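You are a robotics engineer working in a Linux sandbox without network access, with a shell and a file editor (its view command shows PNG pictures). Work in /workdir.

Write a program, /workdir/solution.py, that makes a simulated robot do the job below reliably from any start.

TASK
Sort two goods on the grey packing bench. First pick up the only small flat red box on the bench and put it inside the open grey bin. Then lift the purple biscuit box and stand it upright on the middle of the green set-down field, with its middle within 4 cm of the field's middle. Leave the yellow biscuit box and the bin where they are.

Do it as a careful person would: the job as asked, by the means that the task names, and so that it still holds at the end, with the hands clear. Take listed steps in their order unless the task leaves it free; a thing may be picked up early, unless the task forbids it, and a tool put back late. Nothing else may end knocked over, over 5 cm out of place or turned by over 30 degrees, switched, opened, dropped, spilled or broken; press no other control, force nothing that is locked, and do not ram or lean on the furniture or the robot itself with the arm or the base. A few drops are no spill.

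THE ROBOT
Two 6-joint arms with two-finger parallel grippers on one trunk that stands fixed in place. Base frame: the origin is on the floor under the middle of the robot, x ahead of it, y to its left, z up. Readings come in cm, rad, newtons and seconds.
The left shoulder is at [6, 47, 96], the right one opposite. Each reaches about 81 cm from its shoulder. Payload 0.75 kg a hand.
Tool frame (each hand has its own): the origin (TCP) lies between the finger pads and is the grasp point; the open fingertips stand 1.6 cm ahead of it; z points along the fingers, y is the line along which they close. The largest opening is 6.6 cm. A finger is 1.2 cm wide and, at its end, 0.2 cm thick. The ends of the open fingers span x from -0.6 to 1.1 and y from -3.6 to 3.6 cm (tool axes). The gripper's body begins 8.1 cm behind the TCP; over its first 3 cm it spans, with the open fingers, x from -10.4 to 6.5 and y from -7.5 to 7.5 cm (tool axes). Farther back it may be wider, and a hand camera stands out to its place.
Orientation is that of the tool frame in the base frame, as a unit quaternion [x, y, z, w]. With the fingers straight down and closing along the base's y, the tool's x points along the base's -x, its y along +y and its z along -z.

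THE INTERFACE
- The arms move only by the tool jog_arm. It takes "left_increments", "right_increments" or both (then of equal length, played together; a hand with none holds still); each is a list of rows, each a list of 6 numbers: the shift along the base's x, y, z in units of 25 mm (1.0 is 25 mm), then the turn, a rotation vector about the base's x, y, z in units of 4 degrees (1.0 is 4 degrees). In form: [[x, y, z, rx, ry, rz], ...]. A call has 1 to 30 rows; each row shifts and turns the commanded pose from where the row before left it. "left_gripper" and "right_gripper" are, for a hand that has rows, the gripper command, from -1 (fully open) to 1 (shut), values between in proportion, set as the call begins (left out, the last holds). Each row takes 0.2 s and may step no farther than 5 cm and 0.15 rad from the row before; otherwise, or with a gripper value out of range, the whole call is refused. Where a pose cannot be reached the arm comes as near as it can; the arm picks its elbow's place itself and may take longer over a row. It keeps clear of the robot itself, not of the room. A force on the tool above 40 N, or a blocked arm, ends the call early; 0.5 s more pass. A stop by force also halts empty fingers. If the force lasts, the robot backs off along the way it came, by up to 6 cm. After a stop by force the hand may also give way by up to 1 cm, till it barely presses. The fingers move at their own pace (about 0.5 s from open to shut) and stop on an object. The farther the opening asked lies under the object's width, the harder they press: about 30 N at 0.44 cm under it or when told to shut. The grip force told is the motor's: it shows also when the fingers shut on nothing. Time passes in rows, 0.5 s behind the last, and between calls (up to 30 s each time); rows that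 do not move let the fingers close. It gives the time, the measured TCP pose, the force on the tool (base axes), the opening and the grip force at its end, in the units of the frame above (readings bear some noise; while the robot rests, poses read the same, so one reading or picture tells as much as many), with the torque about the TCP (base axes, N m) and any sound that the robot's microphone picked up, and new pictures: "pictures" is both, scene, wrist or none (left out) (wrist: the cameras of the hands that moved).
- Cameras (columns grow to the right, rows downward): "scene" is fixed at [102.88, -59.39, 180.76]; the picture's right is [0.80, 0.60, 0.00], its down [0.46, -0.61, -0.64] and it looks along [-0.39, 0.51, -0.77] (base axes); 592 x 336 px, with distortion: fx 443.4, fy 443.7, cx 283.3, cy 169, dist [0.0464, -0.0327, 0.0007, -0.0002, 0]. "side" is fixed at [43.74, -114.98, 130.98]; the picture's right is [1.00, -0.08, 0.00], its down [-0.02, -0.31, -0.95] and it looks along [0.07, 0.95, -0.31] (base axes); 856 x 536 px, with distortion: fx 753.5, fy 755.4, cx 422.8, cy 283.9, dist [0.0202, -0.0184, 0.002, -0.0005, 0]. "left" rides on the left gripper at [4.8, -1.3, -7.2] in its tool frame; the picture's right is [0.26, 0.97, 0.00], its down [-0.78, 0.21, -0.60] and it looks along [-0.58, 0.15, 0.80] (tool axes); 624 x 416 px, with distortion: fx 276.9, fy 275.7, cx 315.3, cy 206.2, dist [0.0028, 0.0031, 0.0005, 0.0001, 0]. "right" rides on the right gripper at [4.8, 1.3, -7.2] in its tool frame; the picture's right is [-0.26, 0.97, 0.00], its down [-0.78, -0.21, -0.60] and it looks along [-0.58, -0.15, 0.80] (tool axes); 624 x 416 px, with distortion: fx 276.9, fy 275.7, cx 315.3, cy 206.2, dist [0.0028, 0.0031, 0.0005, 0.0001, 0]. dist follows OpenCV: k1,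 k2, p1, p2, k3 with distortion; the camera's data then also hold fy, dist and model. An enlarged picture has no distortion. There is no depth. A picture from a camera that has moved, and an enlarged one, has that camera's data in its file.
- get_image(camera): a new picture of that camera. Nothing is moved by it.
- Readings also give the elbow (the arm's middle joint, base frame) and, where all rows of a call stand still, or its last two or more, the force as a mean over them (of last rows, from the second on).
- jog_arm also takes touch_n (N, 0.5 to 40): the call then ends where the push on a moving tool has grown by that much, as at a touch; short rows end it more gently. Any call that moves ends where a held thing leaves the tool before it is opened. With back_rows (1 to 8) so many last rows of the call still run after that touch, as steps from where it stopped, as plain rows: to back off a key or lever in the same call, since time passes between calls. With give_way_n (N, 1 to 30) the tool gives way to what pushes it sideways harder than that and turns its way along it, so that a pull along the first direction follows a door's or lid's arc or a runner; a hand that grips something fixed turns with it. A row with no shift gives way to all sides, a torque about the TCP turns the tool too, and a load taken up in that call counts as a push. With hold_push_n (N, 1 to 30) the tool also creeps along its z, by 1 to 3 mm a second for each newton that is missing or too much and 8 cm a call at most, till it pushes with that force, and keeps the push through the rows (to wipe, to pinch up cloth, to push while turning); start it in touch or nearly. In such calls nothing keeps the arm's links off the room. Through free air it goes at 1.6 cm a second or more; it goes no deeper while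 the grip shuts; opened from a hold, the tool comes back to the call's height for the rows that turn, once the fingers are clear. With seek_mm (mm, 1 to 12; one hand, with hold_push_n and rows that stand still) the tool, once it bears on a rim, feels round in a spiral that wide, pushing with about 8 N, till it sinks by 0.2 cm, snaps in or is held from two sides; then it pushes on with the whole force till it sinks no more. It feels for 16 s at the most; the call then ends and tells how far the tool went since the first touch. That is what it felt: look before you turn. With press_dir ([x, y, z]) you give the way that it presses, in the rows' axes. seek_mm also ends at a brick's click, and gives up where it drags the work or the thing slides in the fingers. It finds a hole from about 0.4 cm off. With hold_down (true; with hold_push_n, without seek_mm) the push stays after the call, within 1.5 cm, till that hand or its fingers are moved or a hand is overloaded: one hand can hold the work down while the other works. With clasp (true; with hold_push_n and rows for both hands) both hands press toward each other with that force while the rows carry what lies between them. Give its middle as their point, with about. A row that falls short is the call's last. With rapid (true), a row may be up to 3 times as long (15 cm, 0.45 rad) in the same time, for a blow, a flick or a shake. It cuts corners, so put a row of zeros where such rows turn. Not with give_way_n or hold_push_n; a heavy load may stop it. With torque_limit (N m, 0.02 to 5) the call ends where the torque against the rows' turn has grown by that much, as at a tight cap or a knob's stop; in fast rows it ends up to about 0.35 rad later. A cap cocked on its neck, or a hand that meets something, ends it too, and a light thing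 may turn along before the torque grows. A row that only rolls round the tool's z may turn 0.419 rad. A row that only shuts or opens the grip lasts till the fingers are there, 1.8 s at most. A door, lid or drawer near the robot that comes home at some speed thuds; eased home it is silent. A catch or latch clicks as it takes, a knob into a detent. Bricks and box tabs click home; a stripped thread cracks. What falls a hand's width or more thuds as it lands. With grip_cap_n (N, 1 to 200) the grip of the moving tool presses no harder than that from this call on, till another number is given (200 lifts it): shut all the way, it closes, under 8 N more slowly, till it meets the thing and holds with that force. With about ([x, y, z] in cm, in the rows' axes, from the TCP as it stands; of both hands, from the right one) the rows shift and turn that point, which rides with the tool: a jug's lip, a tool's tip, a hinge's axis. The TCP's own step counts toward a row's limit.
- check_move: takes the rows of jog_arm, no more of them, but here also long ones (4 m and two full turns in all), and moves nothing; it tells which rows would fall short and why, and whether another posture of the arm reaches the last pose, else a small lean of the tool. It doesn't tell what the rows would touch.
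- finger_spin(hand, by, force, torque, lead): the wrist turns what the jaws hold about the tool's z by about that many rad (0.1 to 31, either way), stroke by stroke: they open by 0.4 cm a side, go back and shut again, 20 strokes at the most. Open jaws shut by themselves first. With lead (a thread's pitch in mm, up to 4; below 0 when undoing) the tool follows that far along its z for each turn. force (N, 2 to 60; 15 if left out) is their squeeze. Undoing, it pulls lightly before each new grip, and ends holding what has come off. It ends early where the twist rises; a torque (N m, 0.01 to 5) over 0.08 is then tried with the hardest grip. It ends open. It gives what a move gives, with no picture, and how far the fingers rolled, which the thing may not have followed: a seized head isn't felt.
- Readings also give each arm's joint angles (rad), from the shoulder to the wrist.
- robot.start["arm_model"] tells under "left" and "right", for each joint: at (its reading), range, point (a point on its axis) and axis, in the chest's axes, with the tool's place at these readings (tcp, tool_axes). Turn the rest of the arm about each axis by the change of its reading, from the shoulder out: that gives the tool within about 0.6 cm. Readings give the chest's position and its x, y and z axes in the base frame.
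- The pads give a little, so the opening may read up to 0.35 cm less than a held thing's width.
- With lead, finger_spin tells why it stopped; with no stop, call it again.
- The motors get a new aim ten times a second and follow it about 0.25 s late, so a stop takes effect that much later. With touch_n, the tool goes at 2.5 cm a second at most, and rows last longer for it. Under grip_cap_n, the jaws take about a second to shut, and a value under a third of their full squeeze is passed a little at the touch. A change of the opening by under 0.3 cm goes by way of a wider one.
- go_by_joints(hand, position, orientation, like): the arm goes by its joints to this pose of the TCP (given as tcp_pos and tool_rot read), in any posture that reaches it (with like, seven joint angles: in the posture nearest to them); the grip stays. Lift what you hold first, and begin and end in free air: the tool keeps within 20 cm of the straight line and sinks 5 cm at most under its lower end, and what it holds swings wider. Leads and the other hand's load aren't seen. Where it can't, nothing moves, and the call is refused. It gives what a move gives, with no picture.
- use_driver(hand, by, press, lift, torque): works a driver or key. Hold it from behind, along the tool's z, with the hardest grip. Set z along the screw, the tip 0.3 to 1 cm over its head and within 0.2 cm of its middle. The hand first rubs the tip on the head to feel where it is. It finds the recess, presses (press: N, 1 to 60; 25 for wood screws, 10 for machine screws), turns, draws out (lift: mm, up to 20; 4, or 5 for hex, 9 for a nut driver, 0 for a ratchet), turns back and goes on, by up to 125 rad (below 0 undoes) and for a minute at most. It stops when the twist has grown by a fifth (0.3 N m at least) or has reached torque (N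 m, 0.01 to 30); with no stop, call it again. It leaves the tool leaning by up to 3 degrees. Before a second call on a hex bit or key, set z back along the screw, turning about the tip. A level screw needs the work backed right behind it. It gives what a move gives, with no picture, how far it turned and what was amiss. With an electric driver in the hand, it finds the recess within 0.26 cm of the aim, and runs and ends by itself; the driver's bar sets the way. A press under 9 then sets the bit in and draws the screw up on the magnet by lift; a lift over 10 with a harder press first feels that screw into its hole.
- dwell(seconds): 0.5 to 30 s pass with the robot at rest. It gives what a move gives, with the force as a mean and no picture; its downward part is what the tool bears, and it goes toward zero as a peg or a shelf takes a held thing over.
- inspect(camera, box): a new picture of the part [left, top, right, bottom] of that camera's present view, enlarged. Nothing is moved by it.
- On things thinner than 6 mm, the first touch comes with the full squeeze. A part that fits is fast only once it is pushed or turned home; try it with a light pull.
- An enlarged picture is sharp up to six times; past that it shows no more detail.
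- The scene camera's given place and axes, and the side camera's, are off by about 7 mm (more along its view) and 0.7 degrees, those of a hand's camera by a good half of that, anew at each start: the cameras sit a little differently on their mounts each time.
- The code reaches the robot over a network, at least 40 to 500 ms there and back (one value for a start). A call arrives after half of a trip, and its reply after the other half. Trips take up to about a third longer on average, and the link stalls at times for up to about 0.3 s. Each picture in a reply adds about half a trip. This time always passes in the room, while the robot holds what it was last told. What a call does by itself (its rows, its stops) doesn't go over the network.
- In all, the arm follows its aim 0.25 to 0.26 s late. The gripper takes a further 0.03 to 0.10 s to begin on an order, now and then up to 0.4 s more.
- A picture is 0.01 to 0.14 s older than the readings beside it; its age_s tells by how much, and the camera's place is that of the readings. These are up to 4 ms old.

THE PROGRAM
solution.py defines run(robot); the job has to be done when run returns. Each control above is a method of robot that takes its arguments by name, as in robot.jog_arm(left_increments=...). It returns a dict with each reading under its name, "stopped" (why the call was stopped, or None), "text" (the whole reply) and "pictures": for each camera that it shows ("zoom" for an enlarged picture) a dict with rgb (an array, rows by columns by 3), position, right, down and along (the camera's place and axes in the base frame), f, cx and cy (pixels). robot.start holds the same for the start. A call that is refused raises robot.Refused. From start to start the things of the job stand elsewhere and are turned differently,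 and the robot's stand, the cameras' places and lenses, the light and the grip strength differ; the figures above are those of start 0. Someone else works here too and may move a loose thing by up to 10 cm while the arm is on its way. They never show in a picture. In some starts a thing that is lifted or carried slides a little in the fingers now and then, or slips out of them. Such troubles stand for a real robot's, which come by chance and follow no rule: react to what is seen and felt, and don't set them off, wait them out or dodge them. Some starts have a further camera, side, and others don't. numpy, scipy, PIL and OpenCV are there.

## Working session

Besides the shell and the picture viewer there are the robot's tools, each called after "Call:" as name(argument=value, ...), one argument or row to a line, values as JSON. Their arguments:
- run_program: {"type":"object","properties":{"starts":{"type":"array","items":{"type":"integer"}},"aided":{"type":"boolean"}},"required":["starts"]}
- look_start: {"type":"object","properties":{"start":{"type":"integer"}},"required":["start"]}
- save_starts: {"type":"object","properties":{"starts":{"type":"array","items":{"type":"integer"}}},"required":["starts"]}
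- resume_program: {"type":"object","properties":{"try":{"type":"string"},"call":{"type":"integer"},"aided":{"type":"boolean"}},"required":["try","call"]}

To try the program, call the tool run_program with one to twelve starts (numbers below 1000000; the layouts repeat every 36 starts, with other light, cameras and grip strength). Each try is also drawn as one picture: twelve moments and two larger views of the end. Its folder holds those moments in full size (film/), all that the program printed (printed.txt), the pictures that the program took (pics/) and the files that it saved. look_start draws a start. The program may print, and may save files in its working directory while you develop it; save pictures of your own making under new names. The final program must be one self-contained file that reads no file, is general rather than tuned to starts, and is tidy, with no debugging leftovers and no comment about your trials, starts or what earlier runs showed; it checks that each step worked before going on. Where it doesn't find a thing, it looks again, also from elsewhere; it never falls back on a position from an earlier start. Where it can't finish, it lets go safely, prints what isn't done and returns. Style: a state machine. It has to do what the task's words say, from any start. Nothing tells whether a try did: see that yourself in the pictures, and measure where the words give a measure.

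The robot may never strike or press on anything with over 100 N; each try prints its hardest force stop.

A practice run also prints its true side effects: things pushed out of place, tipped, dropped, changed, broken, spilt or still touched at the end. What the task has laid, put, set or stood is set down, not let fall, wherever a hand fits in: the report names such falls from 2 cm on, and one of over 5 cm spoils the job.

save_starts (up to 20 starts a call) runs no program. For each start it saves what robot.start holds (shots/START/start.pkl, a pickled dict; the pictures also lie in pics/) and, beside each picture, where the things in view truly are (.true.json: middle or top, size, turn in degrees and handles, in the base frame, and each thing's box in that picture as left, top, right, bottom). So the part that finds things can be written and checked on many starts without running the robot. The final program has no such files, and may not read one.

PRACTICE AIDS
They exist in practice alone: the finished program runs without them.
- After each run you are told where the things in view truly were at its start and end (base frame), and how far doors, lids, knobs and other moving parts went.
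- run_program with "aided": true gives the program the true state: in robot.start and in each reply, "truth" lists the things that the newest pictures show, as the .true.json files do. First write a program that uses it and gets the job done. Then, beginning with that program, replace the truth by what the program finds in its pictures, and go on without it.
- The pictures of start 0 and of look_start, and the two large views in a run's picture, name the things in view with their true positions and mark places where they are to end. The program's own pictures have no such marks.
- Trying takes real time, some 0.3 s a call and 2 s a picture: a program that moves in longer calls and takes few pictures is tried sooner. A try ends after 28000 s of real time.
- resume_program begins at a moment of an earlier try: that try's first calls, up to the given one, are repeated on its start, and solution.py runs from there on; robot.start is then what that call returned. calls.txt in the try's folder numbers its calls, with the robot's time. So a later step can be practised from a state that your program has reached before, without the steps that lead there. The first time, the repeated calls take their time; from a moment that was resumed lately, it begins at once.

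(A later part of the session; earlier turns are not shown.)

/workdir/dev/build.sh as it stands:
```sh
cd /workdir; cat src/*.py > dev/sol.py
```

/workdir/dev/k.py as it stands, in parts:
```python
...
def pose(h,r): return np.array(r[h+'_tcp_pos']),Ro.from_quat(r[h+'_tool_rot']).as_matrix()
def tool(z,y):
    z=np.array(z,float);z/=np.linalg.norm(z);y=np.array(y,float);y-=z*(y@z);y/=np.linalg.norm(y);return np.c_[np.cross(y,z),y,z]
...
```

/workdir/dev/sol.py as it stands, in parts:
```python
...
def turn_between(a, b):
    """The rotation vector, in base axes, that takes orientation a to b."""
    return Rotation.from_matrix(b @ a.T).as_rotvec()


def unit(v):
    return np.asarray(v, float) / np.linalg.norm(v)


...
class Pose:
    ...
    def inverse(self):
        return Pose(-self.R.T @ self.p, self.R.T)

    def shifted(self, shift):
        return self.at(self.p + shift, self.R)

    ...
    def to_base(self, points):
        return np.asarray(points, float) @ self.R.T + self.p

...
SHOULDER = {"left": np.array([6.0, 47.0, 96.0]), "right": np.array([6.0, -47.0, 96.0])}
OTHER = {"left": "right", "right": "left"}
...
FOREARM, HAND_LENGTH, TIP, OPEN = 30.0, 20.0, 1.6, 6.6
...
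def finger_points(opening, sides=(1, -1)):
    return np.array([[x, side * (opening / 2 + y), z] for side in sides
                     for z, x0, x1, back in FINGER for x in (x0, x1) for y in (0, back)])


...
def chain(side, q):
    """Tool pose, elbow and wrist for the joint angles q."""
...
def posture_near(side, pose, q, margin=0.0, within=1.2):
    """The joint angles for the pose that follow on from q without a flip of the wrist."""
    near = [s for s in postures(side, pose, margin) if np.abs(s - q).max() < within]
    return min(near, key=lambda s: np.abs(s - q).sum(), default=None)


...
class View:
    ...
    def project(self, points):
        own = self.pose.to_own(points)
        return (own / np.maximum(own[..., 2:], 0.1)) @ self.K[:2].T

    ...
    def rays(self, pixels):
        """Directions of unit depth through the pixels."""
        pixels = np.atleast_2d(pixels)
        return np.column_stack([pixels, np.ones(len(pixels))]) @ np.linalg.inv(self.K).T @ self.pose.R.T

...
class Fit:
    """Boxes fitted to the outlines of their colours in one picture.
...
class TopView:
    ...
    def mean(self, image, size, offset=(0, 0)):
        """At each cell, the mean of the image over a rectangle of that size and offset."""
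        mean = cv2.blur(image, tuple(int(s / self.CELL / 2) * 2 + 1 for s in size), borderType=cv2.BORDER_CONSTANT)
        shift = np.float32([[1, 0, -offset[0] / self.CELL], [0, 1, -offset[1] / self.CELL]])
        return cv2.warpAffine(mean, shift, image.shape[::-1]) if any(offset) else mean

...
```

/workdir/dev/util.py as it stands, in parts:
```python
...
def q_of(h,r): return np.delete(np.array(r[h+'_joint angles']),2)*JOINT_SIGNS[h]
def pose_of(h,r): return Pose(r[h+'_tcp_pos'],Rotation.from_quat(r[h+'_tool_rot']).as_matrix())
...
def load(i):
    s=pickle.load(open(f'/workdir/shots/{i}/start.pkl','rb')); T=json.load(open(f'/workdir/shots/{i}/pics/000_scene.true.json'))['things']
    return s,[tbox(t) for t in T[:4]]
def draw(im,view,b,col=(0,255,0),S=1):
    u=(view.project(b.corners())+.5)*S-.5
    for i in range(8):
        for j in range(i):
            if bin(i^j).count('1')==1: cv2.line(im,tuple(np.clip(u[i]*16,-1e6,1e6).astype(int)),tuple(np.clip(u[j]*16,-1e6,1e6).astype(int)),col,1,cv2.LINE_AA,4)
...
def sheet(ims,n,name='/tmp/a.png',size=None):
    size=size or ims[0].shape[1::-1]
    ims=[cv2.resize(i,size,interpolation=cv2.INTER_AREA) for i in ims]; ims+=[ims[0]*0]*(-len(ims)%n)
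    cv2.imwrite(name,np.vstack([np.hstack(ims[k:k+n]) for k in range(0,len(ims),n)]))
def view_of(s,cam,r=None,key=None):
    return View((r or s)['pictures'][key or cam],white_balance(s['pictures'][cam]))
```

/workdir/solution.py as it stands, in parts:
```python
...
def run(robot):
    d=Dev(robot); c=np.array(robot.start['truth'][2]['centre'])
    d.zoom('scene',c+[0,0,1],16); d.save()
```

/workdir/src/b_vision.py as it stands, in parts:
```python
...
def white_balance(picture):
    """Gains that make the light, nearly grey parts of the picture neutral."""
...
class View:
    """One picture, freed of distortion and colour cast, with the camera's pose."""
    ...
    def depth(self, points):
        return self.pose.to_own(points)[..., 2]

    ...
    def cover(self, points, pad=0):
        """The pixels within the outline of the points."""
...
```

View /tmp/a.png

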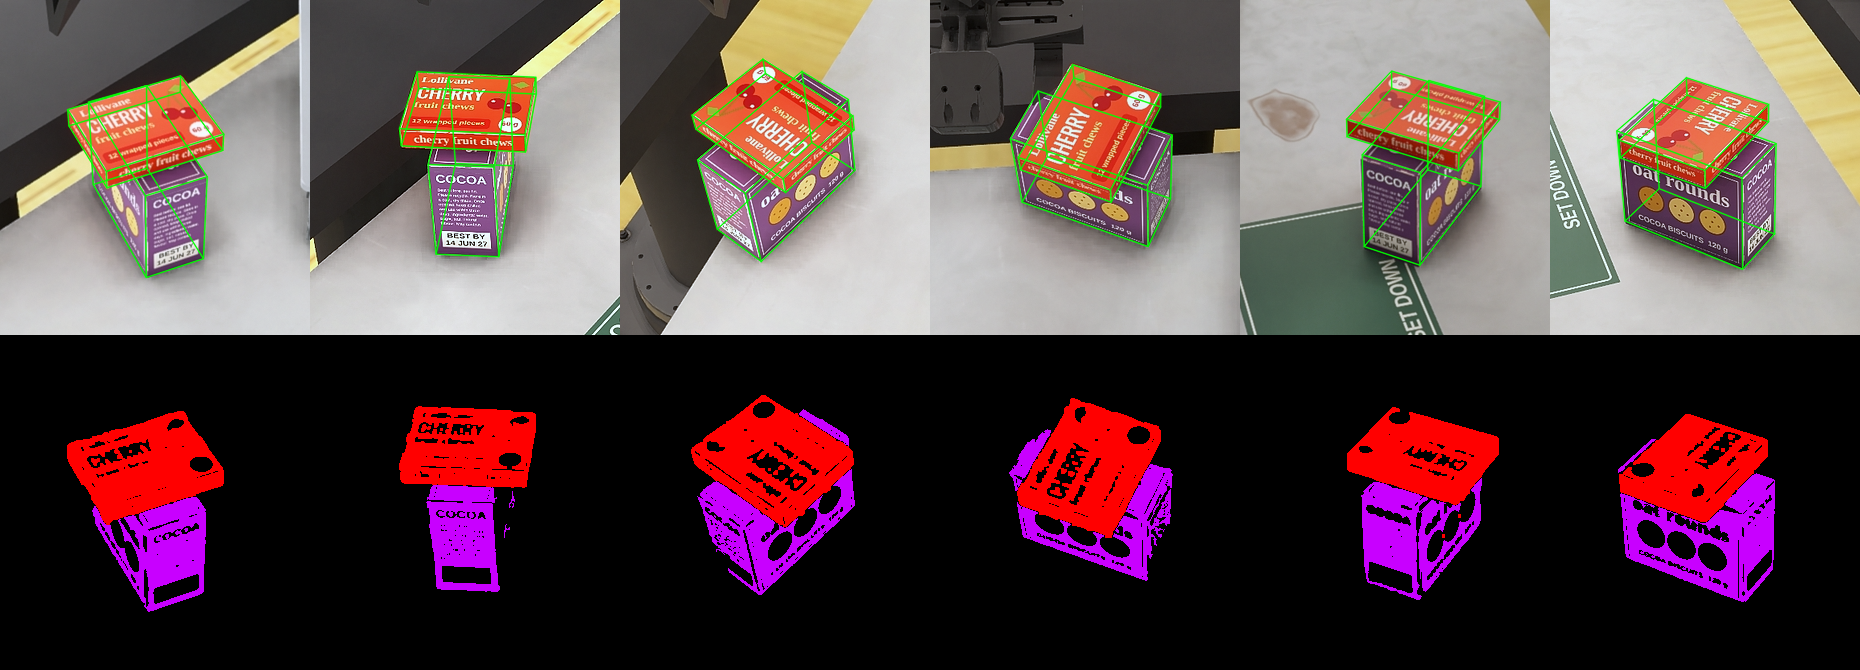

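View /tmp/b.png

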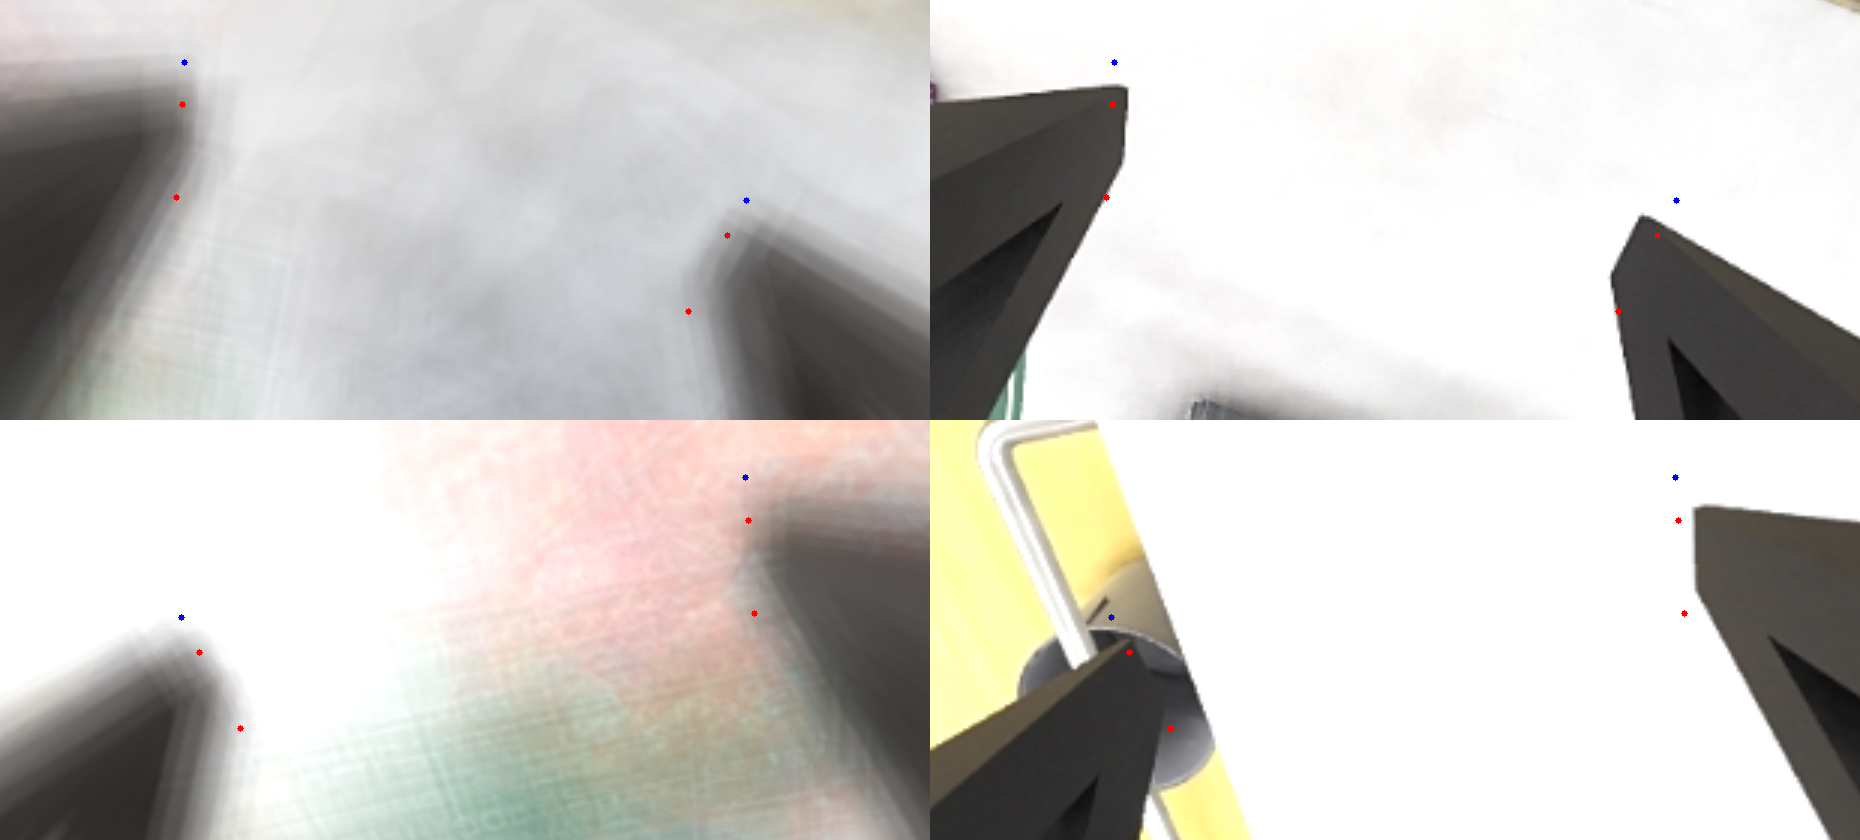

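```bash
cd /workdir; cat > src/c_mount.py <<'E'
# The ends of the open fingers as a hand camera on the tool's +y side sees them: four
# corners of each outline, carried along the line of sight into the plane of the tips.
TIP_OUTLINES = np.array([NEAR,
                         FAR])


def tip_offsets(view, outlines):
    """By how many pixels each fingertip lies off its outline, and how clearly it shows."""
    light = np.log(cv2.GaussianBlur(view.rgb.mean(-1), (0, 0), 0.8) + 25)
    slope_u, slope_v = cv2.Sobel(light, cv2.CV_32F, 1, 0) / 8, cv2.Sobel(light, cv2.CV_32F, 0, 1) / 8
    shifts = np.stack(np.meshgrid(*[np.arange(-26, 26.1, 0.5)] * 2), -1).reshape(-1, 1, 2)
    results = []
    for outline in view.project(outlines):
        score = 0
        for a, b in zip(outline, outline[1:]):
            normal = unit((b - a)[::-1] * [1, -1])
            normal *= np.sign(normal @ (a - outline.mean(0)))
            edge = np.tanh((slope_u * normal[0] + slope_v * normal[1]).astype(np.float32) / 0.25)
            places = (np.linspace(a, b, 16)[1:-1] + shifts).astype(np.float32)
            score = score + cv2.remap(edge, places, None, cv2.INTER_LINEAR).mean(1) / 3
        results.append((shifts[score.argmax(), 0], score.max()))
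    return results


def fit_mount(view, given):
    """The hand camera's pose on the tool, set right by where it sees the open fingertips.

    `view` is placed in the tool frame at the `given` pose. Returns the pose and a score.
    """
    outlines = np.dstack([TIP_OUTLINES * [1, np.sign(given.p[1])], np.full((2, 4), TIP)])
    offsets, scores = zip(*tip_offsets(view, outlines))
    tips = outlines[:, 1:3].mean(1)
    slopes = np.column_stack([(view.project(tips - 0.01 * axis) - view.project(tips)).ravel() / 0.01
                              for axis in np.eye(3)])
    shift = np.linalg.solve(slopes.T @ slopes + np.eye(3) * 4, slopes.T @ np.ravel(offsets))
    misfit = np.abs(slopes @ shift - np.ravel(offsets)).max()
    return given.shifted(shift), min(scores) if misfit < 2.5 else 0.0


E
cp src/c_mount.py /tmp/c_mount.tpl
cat > dev/v4.py <<'E'
import re,subprocess,numpy as np
t=open('/tmp/c_mount.tpl').read()
open('/workdir/src/c_mount.py','w').write(t.replace('NEAR','0').replace('FAR','0')); subprocess.run(['sh','/workdir/dev/build.sh'])
from util import *
import sol
near=np.array([(159.7,134),(225.3,128.7),(224.3,153),(183,231)]); far=np.array([(469.7,212.3),(397.3,171.3),(386.7,191.3),(394.3,239)])
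O=np.array([near,far])
for o in O:
    o[0]=o[1]+unit(o[0]-o[1])*45; o[3]=o[2]+unit(o[3]-o[2])*45
def tv(s,h):
    v=view_of(s,h); v.pose=pose_of(h,s).inverse()@v.pose; return v
s,_=load(0); v=tv(s,'left')
def back(v,px):
    r=v.rays(px); return v.pose.p+r*(1.6-v.pose.p[2])/r[:,2:]
P=np.array([back(v,o) for o in O])*[1,-1,1]
for it in range(2):
    A=[]
    for h in('left','right'):
        B=[]
        for i in range(36):
            s,_=load(i); v=tv(s,h); m=[1,np.sign(v.pose.p[1]),1]; res=tip_offsets(v,P*m)
            if min(r[1] for r in res)>.35: B.append([back(v,v.project(p*m)+r[0])*m for p,r in zip(P,res)])
        print(h,len(B),np.mean(B,0)[:,1:3,:2].round(2).tolist(),np.std(B,0)[:,1,:2].round(2).tolist()); A+=B
    P=np.mean(A,0)
print(P.round(2))
open('/workdir/src/c_mount.py','w').write(t.replace('NEAR',str(P[0,:,:2].round(2).tolist())).replace('FAR',str(P[1,:,:2].round(2).tolist())))
sol.TIP_OUTLINES=P[:,:,:2]
for h in('left','right'):
    R=[]
    for i in range(36):
        s,_=load(i); v=tv(s,h); m,sc=fit_mount(v,v.pose); R.append([*(m.p-v.pose.p),sc])
    R=np.array(R); print(R[:,3].round(2),R[:,:3].std(0),np.abs(R[:,:3]).max(0))
E
cd dev; python3 v4.py; sh build.sh
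```

```text
Traceback (most recent call last):
  File "/workdir/dev/v4.py", line 21, in <module>
    s,_=load(i); v=tv(s,h); m=[1,np.sign(v.pose.p[1]),1]; res=tip_offsets(v,P*m)
                                                              ~~~~~~~~~~~^^^^^^^
  File "/workdir/dev/sol.py", line 566, in tip_offsets
    score = score + cv2.remap(edge, places, None, cv2.INTER_LI0).mean(1) / 3
                                                  ^^^^^^^^^^^^^
AttributeError: module 'cv2' has no attribute 'INTER_LI0'
```

```bash
cd /workdir/dev; sed -i 's/\[NEAR,/[XXA,/; s/ FAR\]/ XXB]/' /tmp/c_mount.tpl; sed -i "s/'NEAR'/'XXA'/g; s/'FAR'/'XXB'/g" v4.py; python3 v4.py; sh build.sh; wc -l sol.py
```

```text
left 36 [[[0.86, 3.32], [-0.03, 3.3]], [[0.89, -3.27], [-0.02, -3.26]]] [[0.29, 0.25], [0.3, 0.33]]
right 33 [[[0.92, 3.38], [0.04, 3.37]], [[0.89, -3.23], [-0.01, -3.22]]] [[0.3, 0.23], [0.3, 0.33]]
left 36 [[[0.86, 3.32], [-0.03, 3.3]], [[0.89, -3.27], [-0.02, -3.27]]] [[0.29, 0.25], [0.3, 0.34]]
right 33 [[[0.92, 3.38], [0.04, 3.37]], [[0.89, -3.23], [-0.01, -3.22]]] [[0.3, 0.23], [0.3, 0.33]]
[[[ 0.39  4.77  1.6 ]
  [ 0.89  3.35  1.6 ]
  [ 0.    3.33  1.6 ]
  [-1.88  4.02  1.6 ]]

 [[ 0.38 -5.14  1.6 ]
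  [ 0.89 -3.25  1.6 ]
  [-0.02 -3.24  1.6 ]
  [-2.07 -4.51  1.6 ]]]
[0.9  0.6  0.81 0.59 0.55 0.77 0.66 0.65 0.65 0.68 0.79 0.6  0.   0.59
 0.78 0.68 0.74 0.67 0.65 0.76 0.67 0.6  0.72 0.61 0.67 0.82 0.65 0.65
 0.68 0.72 0.6  0.58 0.   0.64 0.68 0.49] [0.3243128  0.2591349  0.37177383] [0.82475992 0.60239442 0.98787185]
[0.37 0.48 0.73 0.6  0.5  0.55 0.76 0.49 0.61 0.59 0.59 0.52 0.76 0.69
 0.5  0.61 0.62 0.51 0.72 0.63 0.42 0.52 0.5  0.48 0.61 0.71 0.58 0.57
 0.   0.48 0.6  0.58 0.62 0.4  0.3  0.33] [0.37087261 0.25313972 0.36744083] [0.69381628 0.48895261 0.740476  ]
585 sol.py
```

```bash
cd /workdir; python3 - <<'E'
import re
s=open('src/c_mount.py').read()
a=s.index('TIP_OUTLINES = '); b=s.index('def tip_offsets')
s=s[:a]+'''TIP_OUTLINES = np.array([[[0.39, 4.73], [0.89, 3.31], [0.0, 3.29], [-1.88, 3.98]],
                         [[0.38, -5.18], [0.89, -3.29], [-0.02, -3.28], [-2.07, -4.55]]])


'''+s[b:]
s=s.replace('misfit < 2.5','misfit < 4')
s+='''def hand_view(picture, gains, tool, mount, opening):
    """The picture of a hand camera, with the parts that its own fingers fill marked."""
    view = View(picture, gains)
    view.pose = tool @ mount
    for side in (1, -1):
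        points = finger_points(opening, [side])
        points = tool.to_base(np.vstack([points, points[-4:] - [0, 0, 1.6]]))
        view.blind |= view.cover(points[view.depth(points) > 0.6], pad=3)
    return view


'''
open('src/c_mount.py','w').write(s)
E
cat > dev/v5.py <<'E'
from util import *
ims=[]
for f in sorted(glob.glob('../runs/007*/log.pkl'))[:3]:
    i=int(f.split('start')[1].split('/')[0]); s,T=load(i); h='right'; g=white_balance(s['pictures'][h])
    for tag,_,r in pickle.load(open(f,'rb')):
        if h not in r.get('pictures',{}): continue
        t=pose_of(h,r); v=View(r['pictures'][h],g); v.pose=t.inverse()@v.pose; m,sc=fit_mount(v,v.pose)
        v=hand_view(r['pictures'][h],g,t,m,r[h+'_opening'])
        t0=time.time(); F=Fit(v,[T[2],T[0]],['purple','red'],(2,2,1.5,.08,.08,.1),search=3.5)
        print(i,tag,'mount',m.p.round(2),'%.2f'%sc,'dP',(F.box.p-T[2].p).round(1),np.degrees(turn_between(T[2].R,F.box.R)).round(1),'own',F.x[6:].round(2),np.round(F.match,2),F.hits,F.doubt[:3].round(2),'%.2f'%(time.time()-t0))
        im=np.clip(v.rgb[:,:,::-1],0,255).astype('uint8').copy(); im[v.blind]=im[v.blind]//2+np.uint8([60,30,0])
        [draw(im,v,b) for b in F.boxes]
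        if tag in('red1','pur1'): ims.append(im)
sheet(ims,4,size=(468,312))
E
sh dev/build.sh; cd dev; python3 v5.py
```

```text
1 red0 mount [ 4.28  1.41 -6.52] 0.34 dP [-0.5  0.9 -2.6] [-2.8  2.6  3. ] own [-0.36  0.51  0.01] [0.32 0.94] [9, 85] [0.18 0.11 0.12] 0.12
1 red1 mount [ 4.29  1.43 -6.53] 0.40 dP [-1.   1.6 -2.2] [-2.   2.9  3.7] own [0.06 0.12 0.01] [1.  0.9] [15, 83] [0.2  0.13 0.08] 0.13
1 red2 mount [ 4.29  1.41 -6.54] 0.41 dP [-1.   1.6 -2.1] [-1.6  3.1  2.8] own [-0.01  0.17  0.04] [0.89 0.9 ] [8, 66] [0.25 0.18 0.08] 0.11
1 red0 mount [ 4.25  1.43 -6.65] 0.46 dP [-0.2 -0.2 -2.2] [-3.5  3.   1.2] own [0.01 0.02 0.05] [0.   0.96] [0, 26] [1.87 1.78 0.66] 0.12
1 red1 mount [ 4.26  1.46 -6.69] 0.37 dP [-1.4 -0.5  0.2] [ 2.4  0.9 -0.9] own [-0.78 -0.27 -0.04] [0.   0.09] [0, 6] [1.58 1.93 0.49] 0.09
1 red2 mount [ 4.2   1.37 -6.52] 0.31 dP [-0.7  1.  -2. ] [-2.3  2.3  1.8] own [-0.32  0.68  0.07] [0.   0.83] [0, 62] [1.2  1.2  0.09] 0.12
1 pur0 mount [ 4.25  1.49 -6.73] 0.33 dP [ 0.7 -1.2  0.8] [-4.  -1.4  0.5] own [ 0.5  -0.67 -0.01] [0.57 0.98] [4, 79] [0.94 0.83 0.11] 0.10
1 pur1 mount [ 4.19  1.41 -6.56] 0.32 dP [ 0.8 -1.1  0.6] [-4.  -1.6  1. ] own [ 0.48 -0.65 -0.01] [0.67 0.98] [4, 79] [0.95 0.82 0.1 ] 0.13
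1 pur0 mount [ 4.31  1.41 -6.52] 0.26 dP [ 1.2 -1.8  0.4] [-1.2 -1.2 -0.6] own [0.16 0.03 0.02] [0.9  0.88] [27, 44] [0.31 0.36 0.16] 0.11
1 pur1 mount [ 4.32  1.4  -6.53] 0.21 dP [ 1.3 -1.6  0.4] [-1.7 -1.7 -0.4] own [0.01 0.11 0.01] [0.9  0.96] [26, 44] [0.19 0.28 0.14] 0.10
12 red0 mount [ 5.54  1.08 -7.48] 0.34 dP [0.9 0.3 0.2] [ 1.1 -1.3 -1.8] own [-0.1   0.09  0.  ] [0.98 1.  ] [51, 68] [0.06 0.1  0.12] 0.16
12 red1 mount [ 5.24  1.49 -6.7 ] 0.00 dP [0.8 1.  0.7] [ 0.4 -0.7 -1. ] own [-0.09 -0.17 -0.  ] [0.97 0.96] [57, 89] [0.05 0.07 0.05] 0.10
12 red2 mount [ 5.13  1.32 -6.38] 0.33 dP [0.8 1.4 0.5] [ 0.3 -0.7 -1.3] own [-0.12 -0.21  0.01] [0.91 0.97] [53, 91] [0.05 0.07 0.04] 0.10
12 red0 mount [ 5.31  0.78 -6.79] 0.43 dP [0.7 0.9 0.8] [ 1.3 -0.5 -0.5] own [ 0.02 -0.09 -0.01] [0.83 1.  ] [5, 49] [1.31 0.82 0.38] 0.10
12 red1 mount [ 5.31  0.76 -6.79] 0.39 dP [0.5 0.9 0.7] [ 1.5 -0.8 -1.5] own [ 0.03 -0.11  0.  ] [0.86 0.87] [12, 65] [0.22 0.18 0.13] 0.11
12 red2 mount [ 5.32  0.78 -6.78] 0.37 dP [0.5 1.  0.6] [ 1.7 -0.9 -1.8] own [-0.11 -0.   -0.01] [1.   0.85] [8, 70] [0.29 0.21 0.12] 0.11
12 pur0 mount [ 5.52  1.06 -7.5 ] 0.71 dP [-0.3  0.2 -0.3] [ 0.3  0.6 -0.1] own [-0.09 -0.06  0.01] [1. 1.] [1, 76] [1.14 0.6  0.08] 0.13
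12 pur1 mount [ 5.52  1.08 -7.51] 0.61 dP [-0.2  0.1 -0.2] [0.1 0.6 0.3] own [-0.05 -0.11 -0.01] [0.75 0.99] [3, 85] [1.13 0.59 0.05] 0.10
12 pur0 mount [ 5.55  1.05 -7.49] 0.55 dP [-0.4  0.4 -0.4] [1.4 1.  0.6] own [-0.01 -0.04 -0.  ] [0.96 1.  ] [54, 75] [0.12 0.18 0.11] 0.11
12 pur1 mount [ 5.53  1.07 -7.48] 0.54 dP [-0.3  0.2 -0.3] [1.1 1.2 0.4] own [-0.04 -0.04  0.  ] [0.96 0.93] [50, 66] [0.11 0.15 0.1 ] 0.12
18 red0 mount [ 4.7   1.73 -6.22] 0.36 dP [ 0.9 -0.3  1.7] [-1.7 -3.   1.3] own [ 0.01  0.01 -0.01] [0.89 0.95] [47, 78] [0.08 0.05 0.06] 0.16
18 red1 mount [ 5.18  1.47 -7.45] 0.58 dP [-0.3  0.8  1.4] [-1.5 -2.9  1.4] own [-0.06  0.04 -0.01] [0.93 0.89] [40, 84] [0.08 0.04 0.04] 0.16
18 red2 mount [ 4.69  1.75 -6.19] 0.39 dP [ 0.8 -0.1  1.6] [-1.7 -2.7  1.9] own [-0.09  0.02 -0.03] [0.94 0.89] [30, 100] [0.07 0.05 0.04] 0.16
18 red0 mount [ 5.14  1.46 -7.43] 0.45 dP [-0.2  1.3 -0.1] [-0.3 -0.8  0.9] own [0.03 0.72 0.04] [1.   0.84] [2, 43] [1.26 1.18 0.37] 0.15
18 red1 mount [ 4.82  1.69 -8.27] 0.00 dP [-1.1  1.8 -0.3] [-0.5 -0.2  0.4] own [-0.06  0.85  0.05] [0.6  0.92] [3, 65] [0.84 1.17 0.05] 0.15
18 red2 mount [ 4.27  1.   -6.88] 0.00 dP [-0.1  2.5  0.4] [-0.7 -0.1  2. ] own [0.29 0.19 0.02] [0.71 0.95] [5, 83] [0.79 0.58 0.04] 0.16
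18 pur0 mount [ 5.15  1.47 -7.47] 0.63 dP [ 0.4 -0.2 -0.5] [-2.1 -2.1  1. ] own [ 0.16 -0.09 -0.01] [1. 1.] [4, 80] [0.52 1.16 0.08] 0.16
18 pur1 mount [ 5.16  1.49 -7.43] 0.61 dP [ 0.3 -0.1 -0.4] [-1.9 -1.9  0.2] own [ 0.13 -0.04  0.01] [1. 1.] [2, 77] [0.53 1.15 0.07] 0.16
18 pur0 mount [ 5.15  1.46 -7.42] 0.43 dP [ 0.6 -0.1 -0.5] [-2.3 -1.4  0.2] own [-0.04  0.01  0.01] [0.92 0.97] [37, 63] [0.23 0.12 0.12] 0.15
18 pur1 mount [ 5.15  1.46 -7.44] 0.57 dP [ 0.5 -0.  -0.4] [-2.6 -1.1  0.5] own [ 0.01 -0.11  0.  ] [0.98 0.97] [53, 76] [0.16 0.11 0.1 ] 0.15
```

View /tmp/a.png

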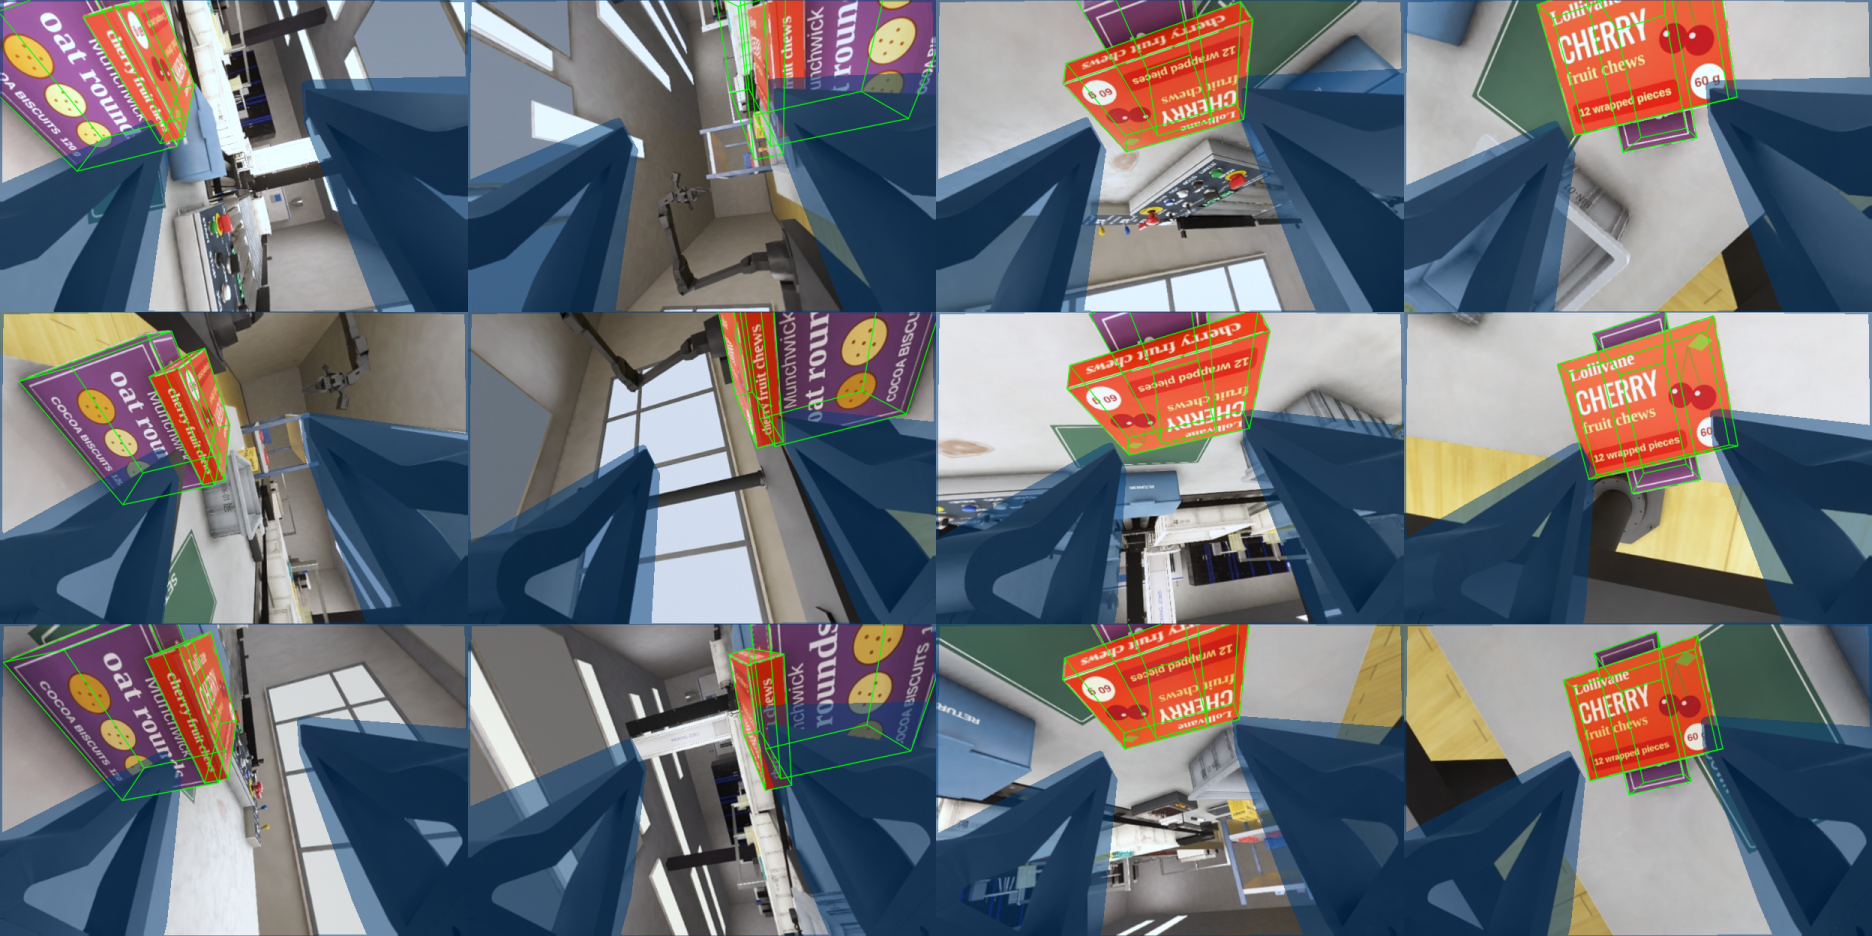

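```bash
cd /workdir/dev; cat > fr2.py <<'E'
from util import *
A={1:[],2:[]};P={1:[],2:[]}
for f in sorted(glob.glob('../runs/00[67]*/log.pkl')):
    prev={}
    for tag,h,r in pickle.load(open(f,'rb')):
        if h not in OTHER: continue
        q=q_of(h,r); qc=posture_near(h,Pose(*r['cmd']),q)
        if qc is not None and h in prev:
            t,e,w=chain(h,q); rad=lambda p:(p-SHOULDER[h])@[np.cos(q[0]),np.sin(q[0]),0]
            for j,o in((1,0),(2,rad(e))):
                m=q[j]-prev[h][j]; row=[1,(rad(w)+rad(t.p))/2-o,qc[j]-q[j]]
                if m<-.01: A[j].append(row)
                if m>.01: P[j].append(row)
        prev[h]=q
for D in(A,P):
  for j in D:
    a=np.array(D[j]); k=np.linalg.lstsq(a[:,:2],a[:,2],rcond=None)[0]; print(j,len(a),k.round(5),np.std(a[:,:2]@k-a[:,2]).round(4),a[:,1].min().round(),a[:,1].max().round())
E
python3 fr2.py
```

```text
1 27 [-7.e-05 -9.e-04] 0.0036 28.0 62.0
2 49 [-0.00689 -0.00033] 0.0045 12.0 37.0
1 61 [ 0.01165 -0.00033] 0.0032 27.0 62.0
2 78 [ 4.75e-03 -7.00e-05] 0.0036 16.0 36.0
```

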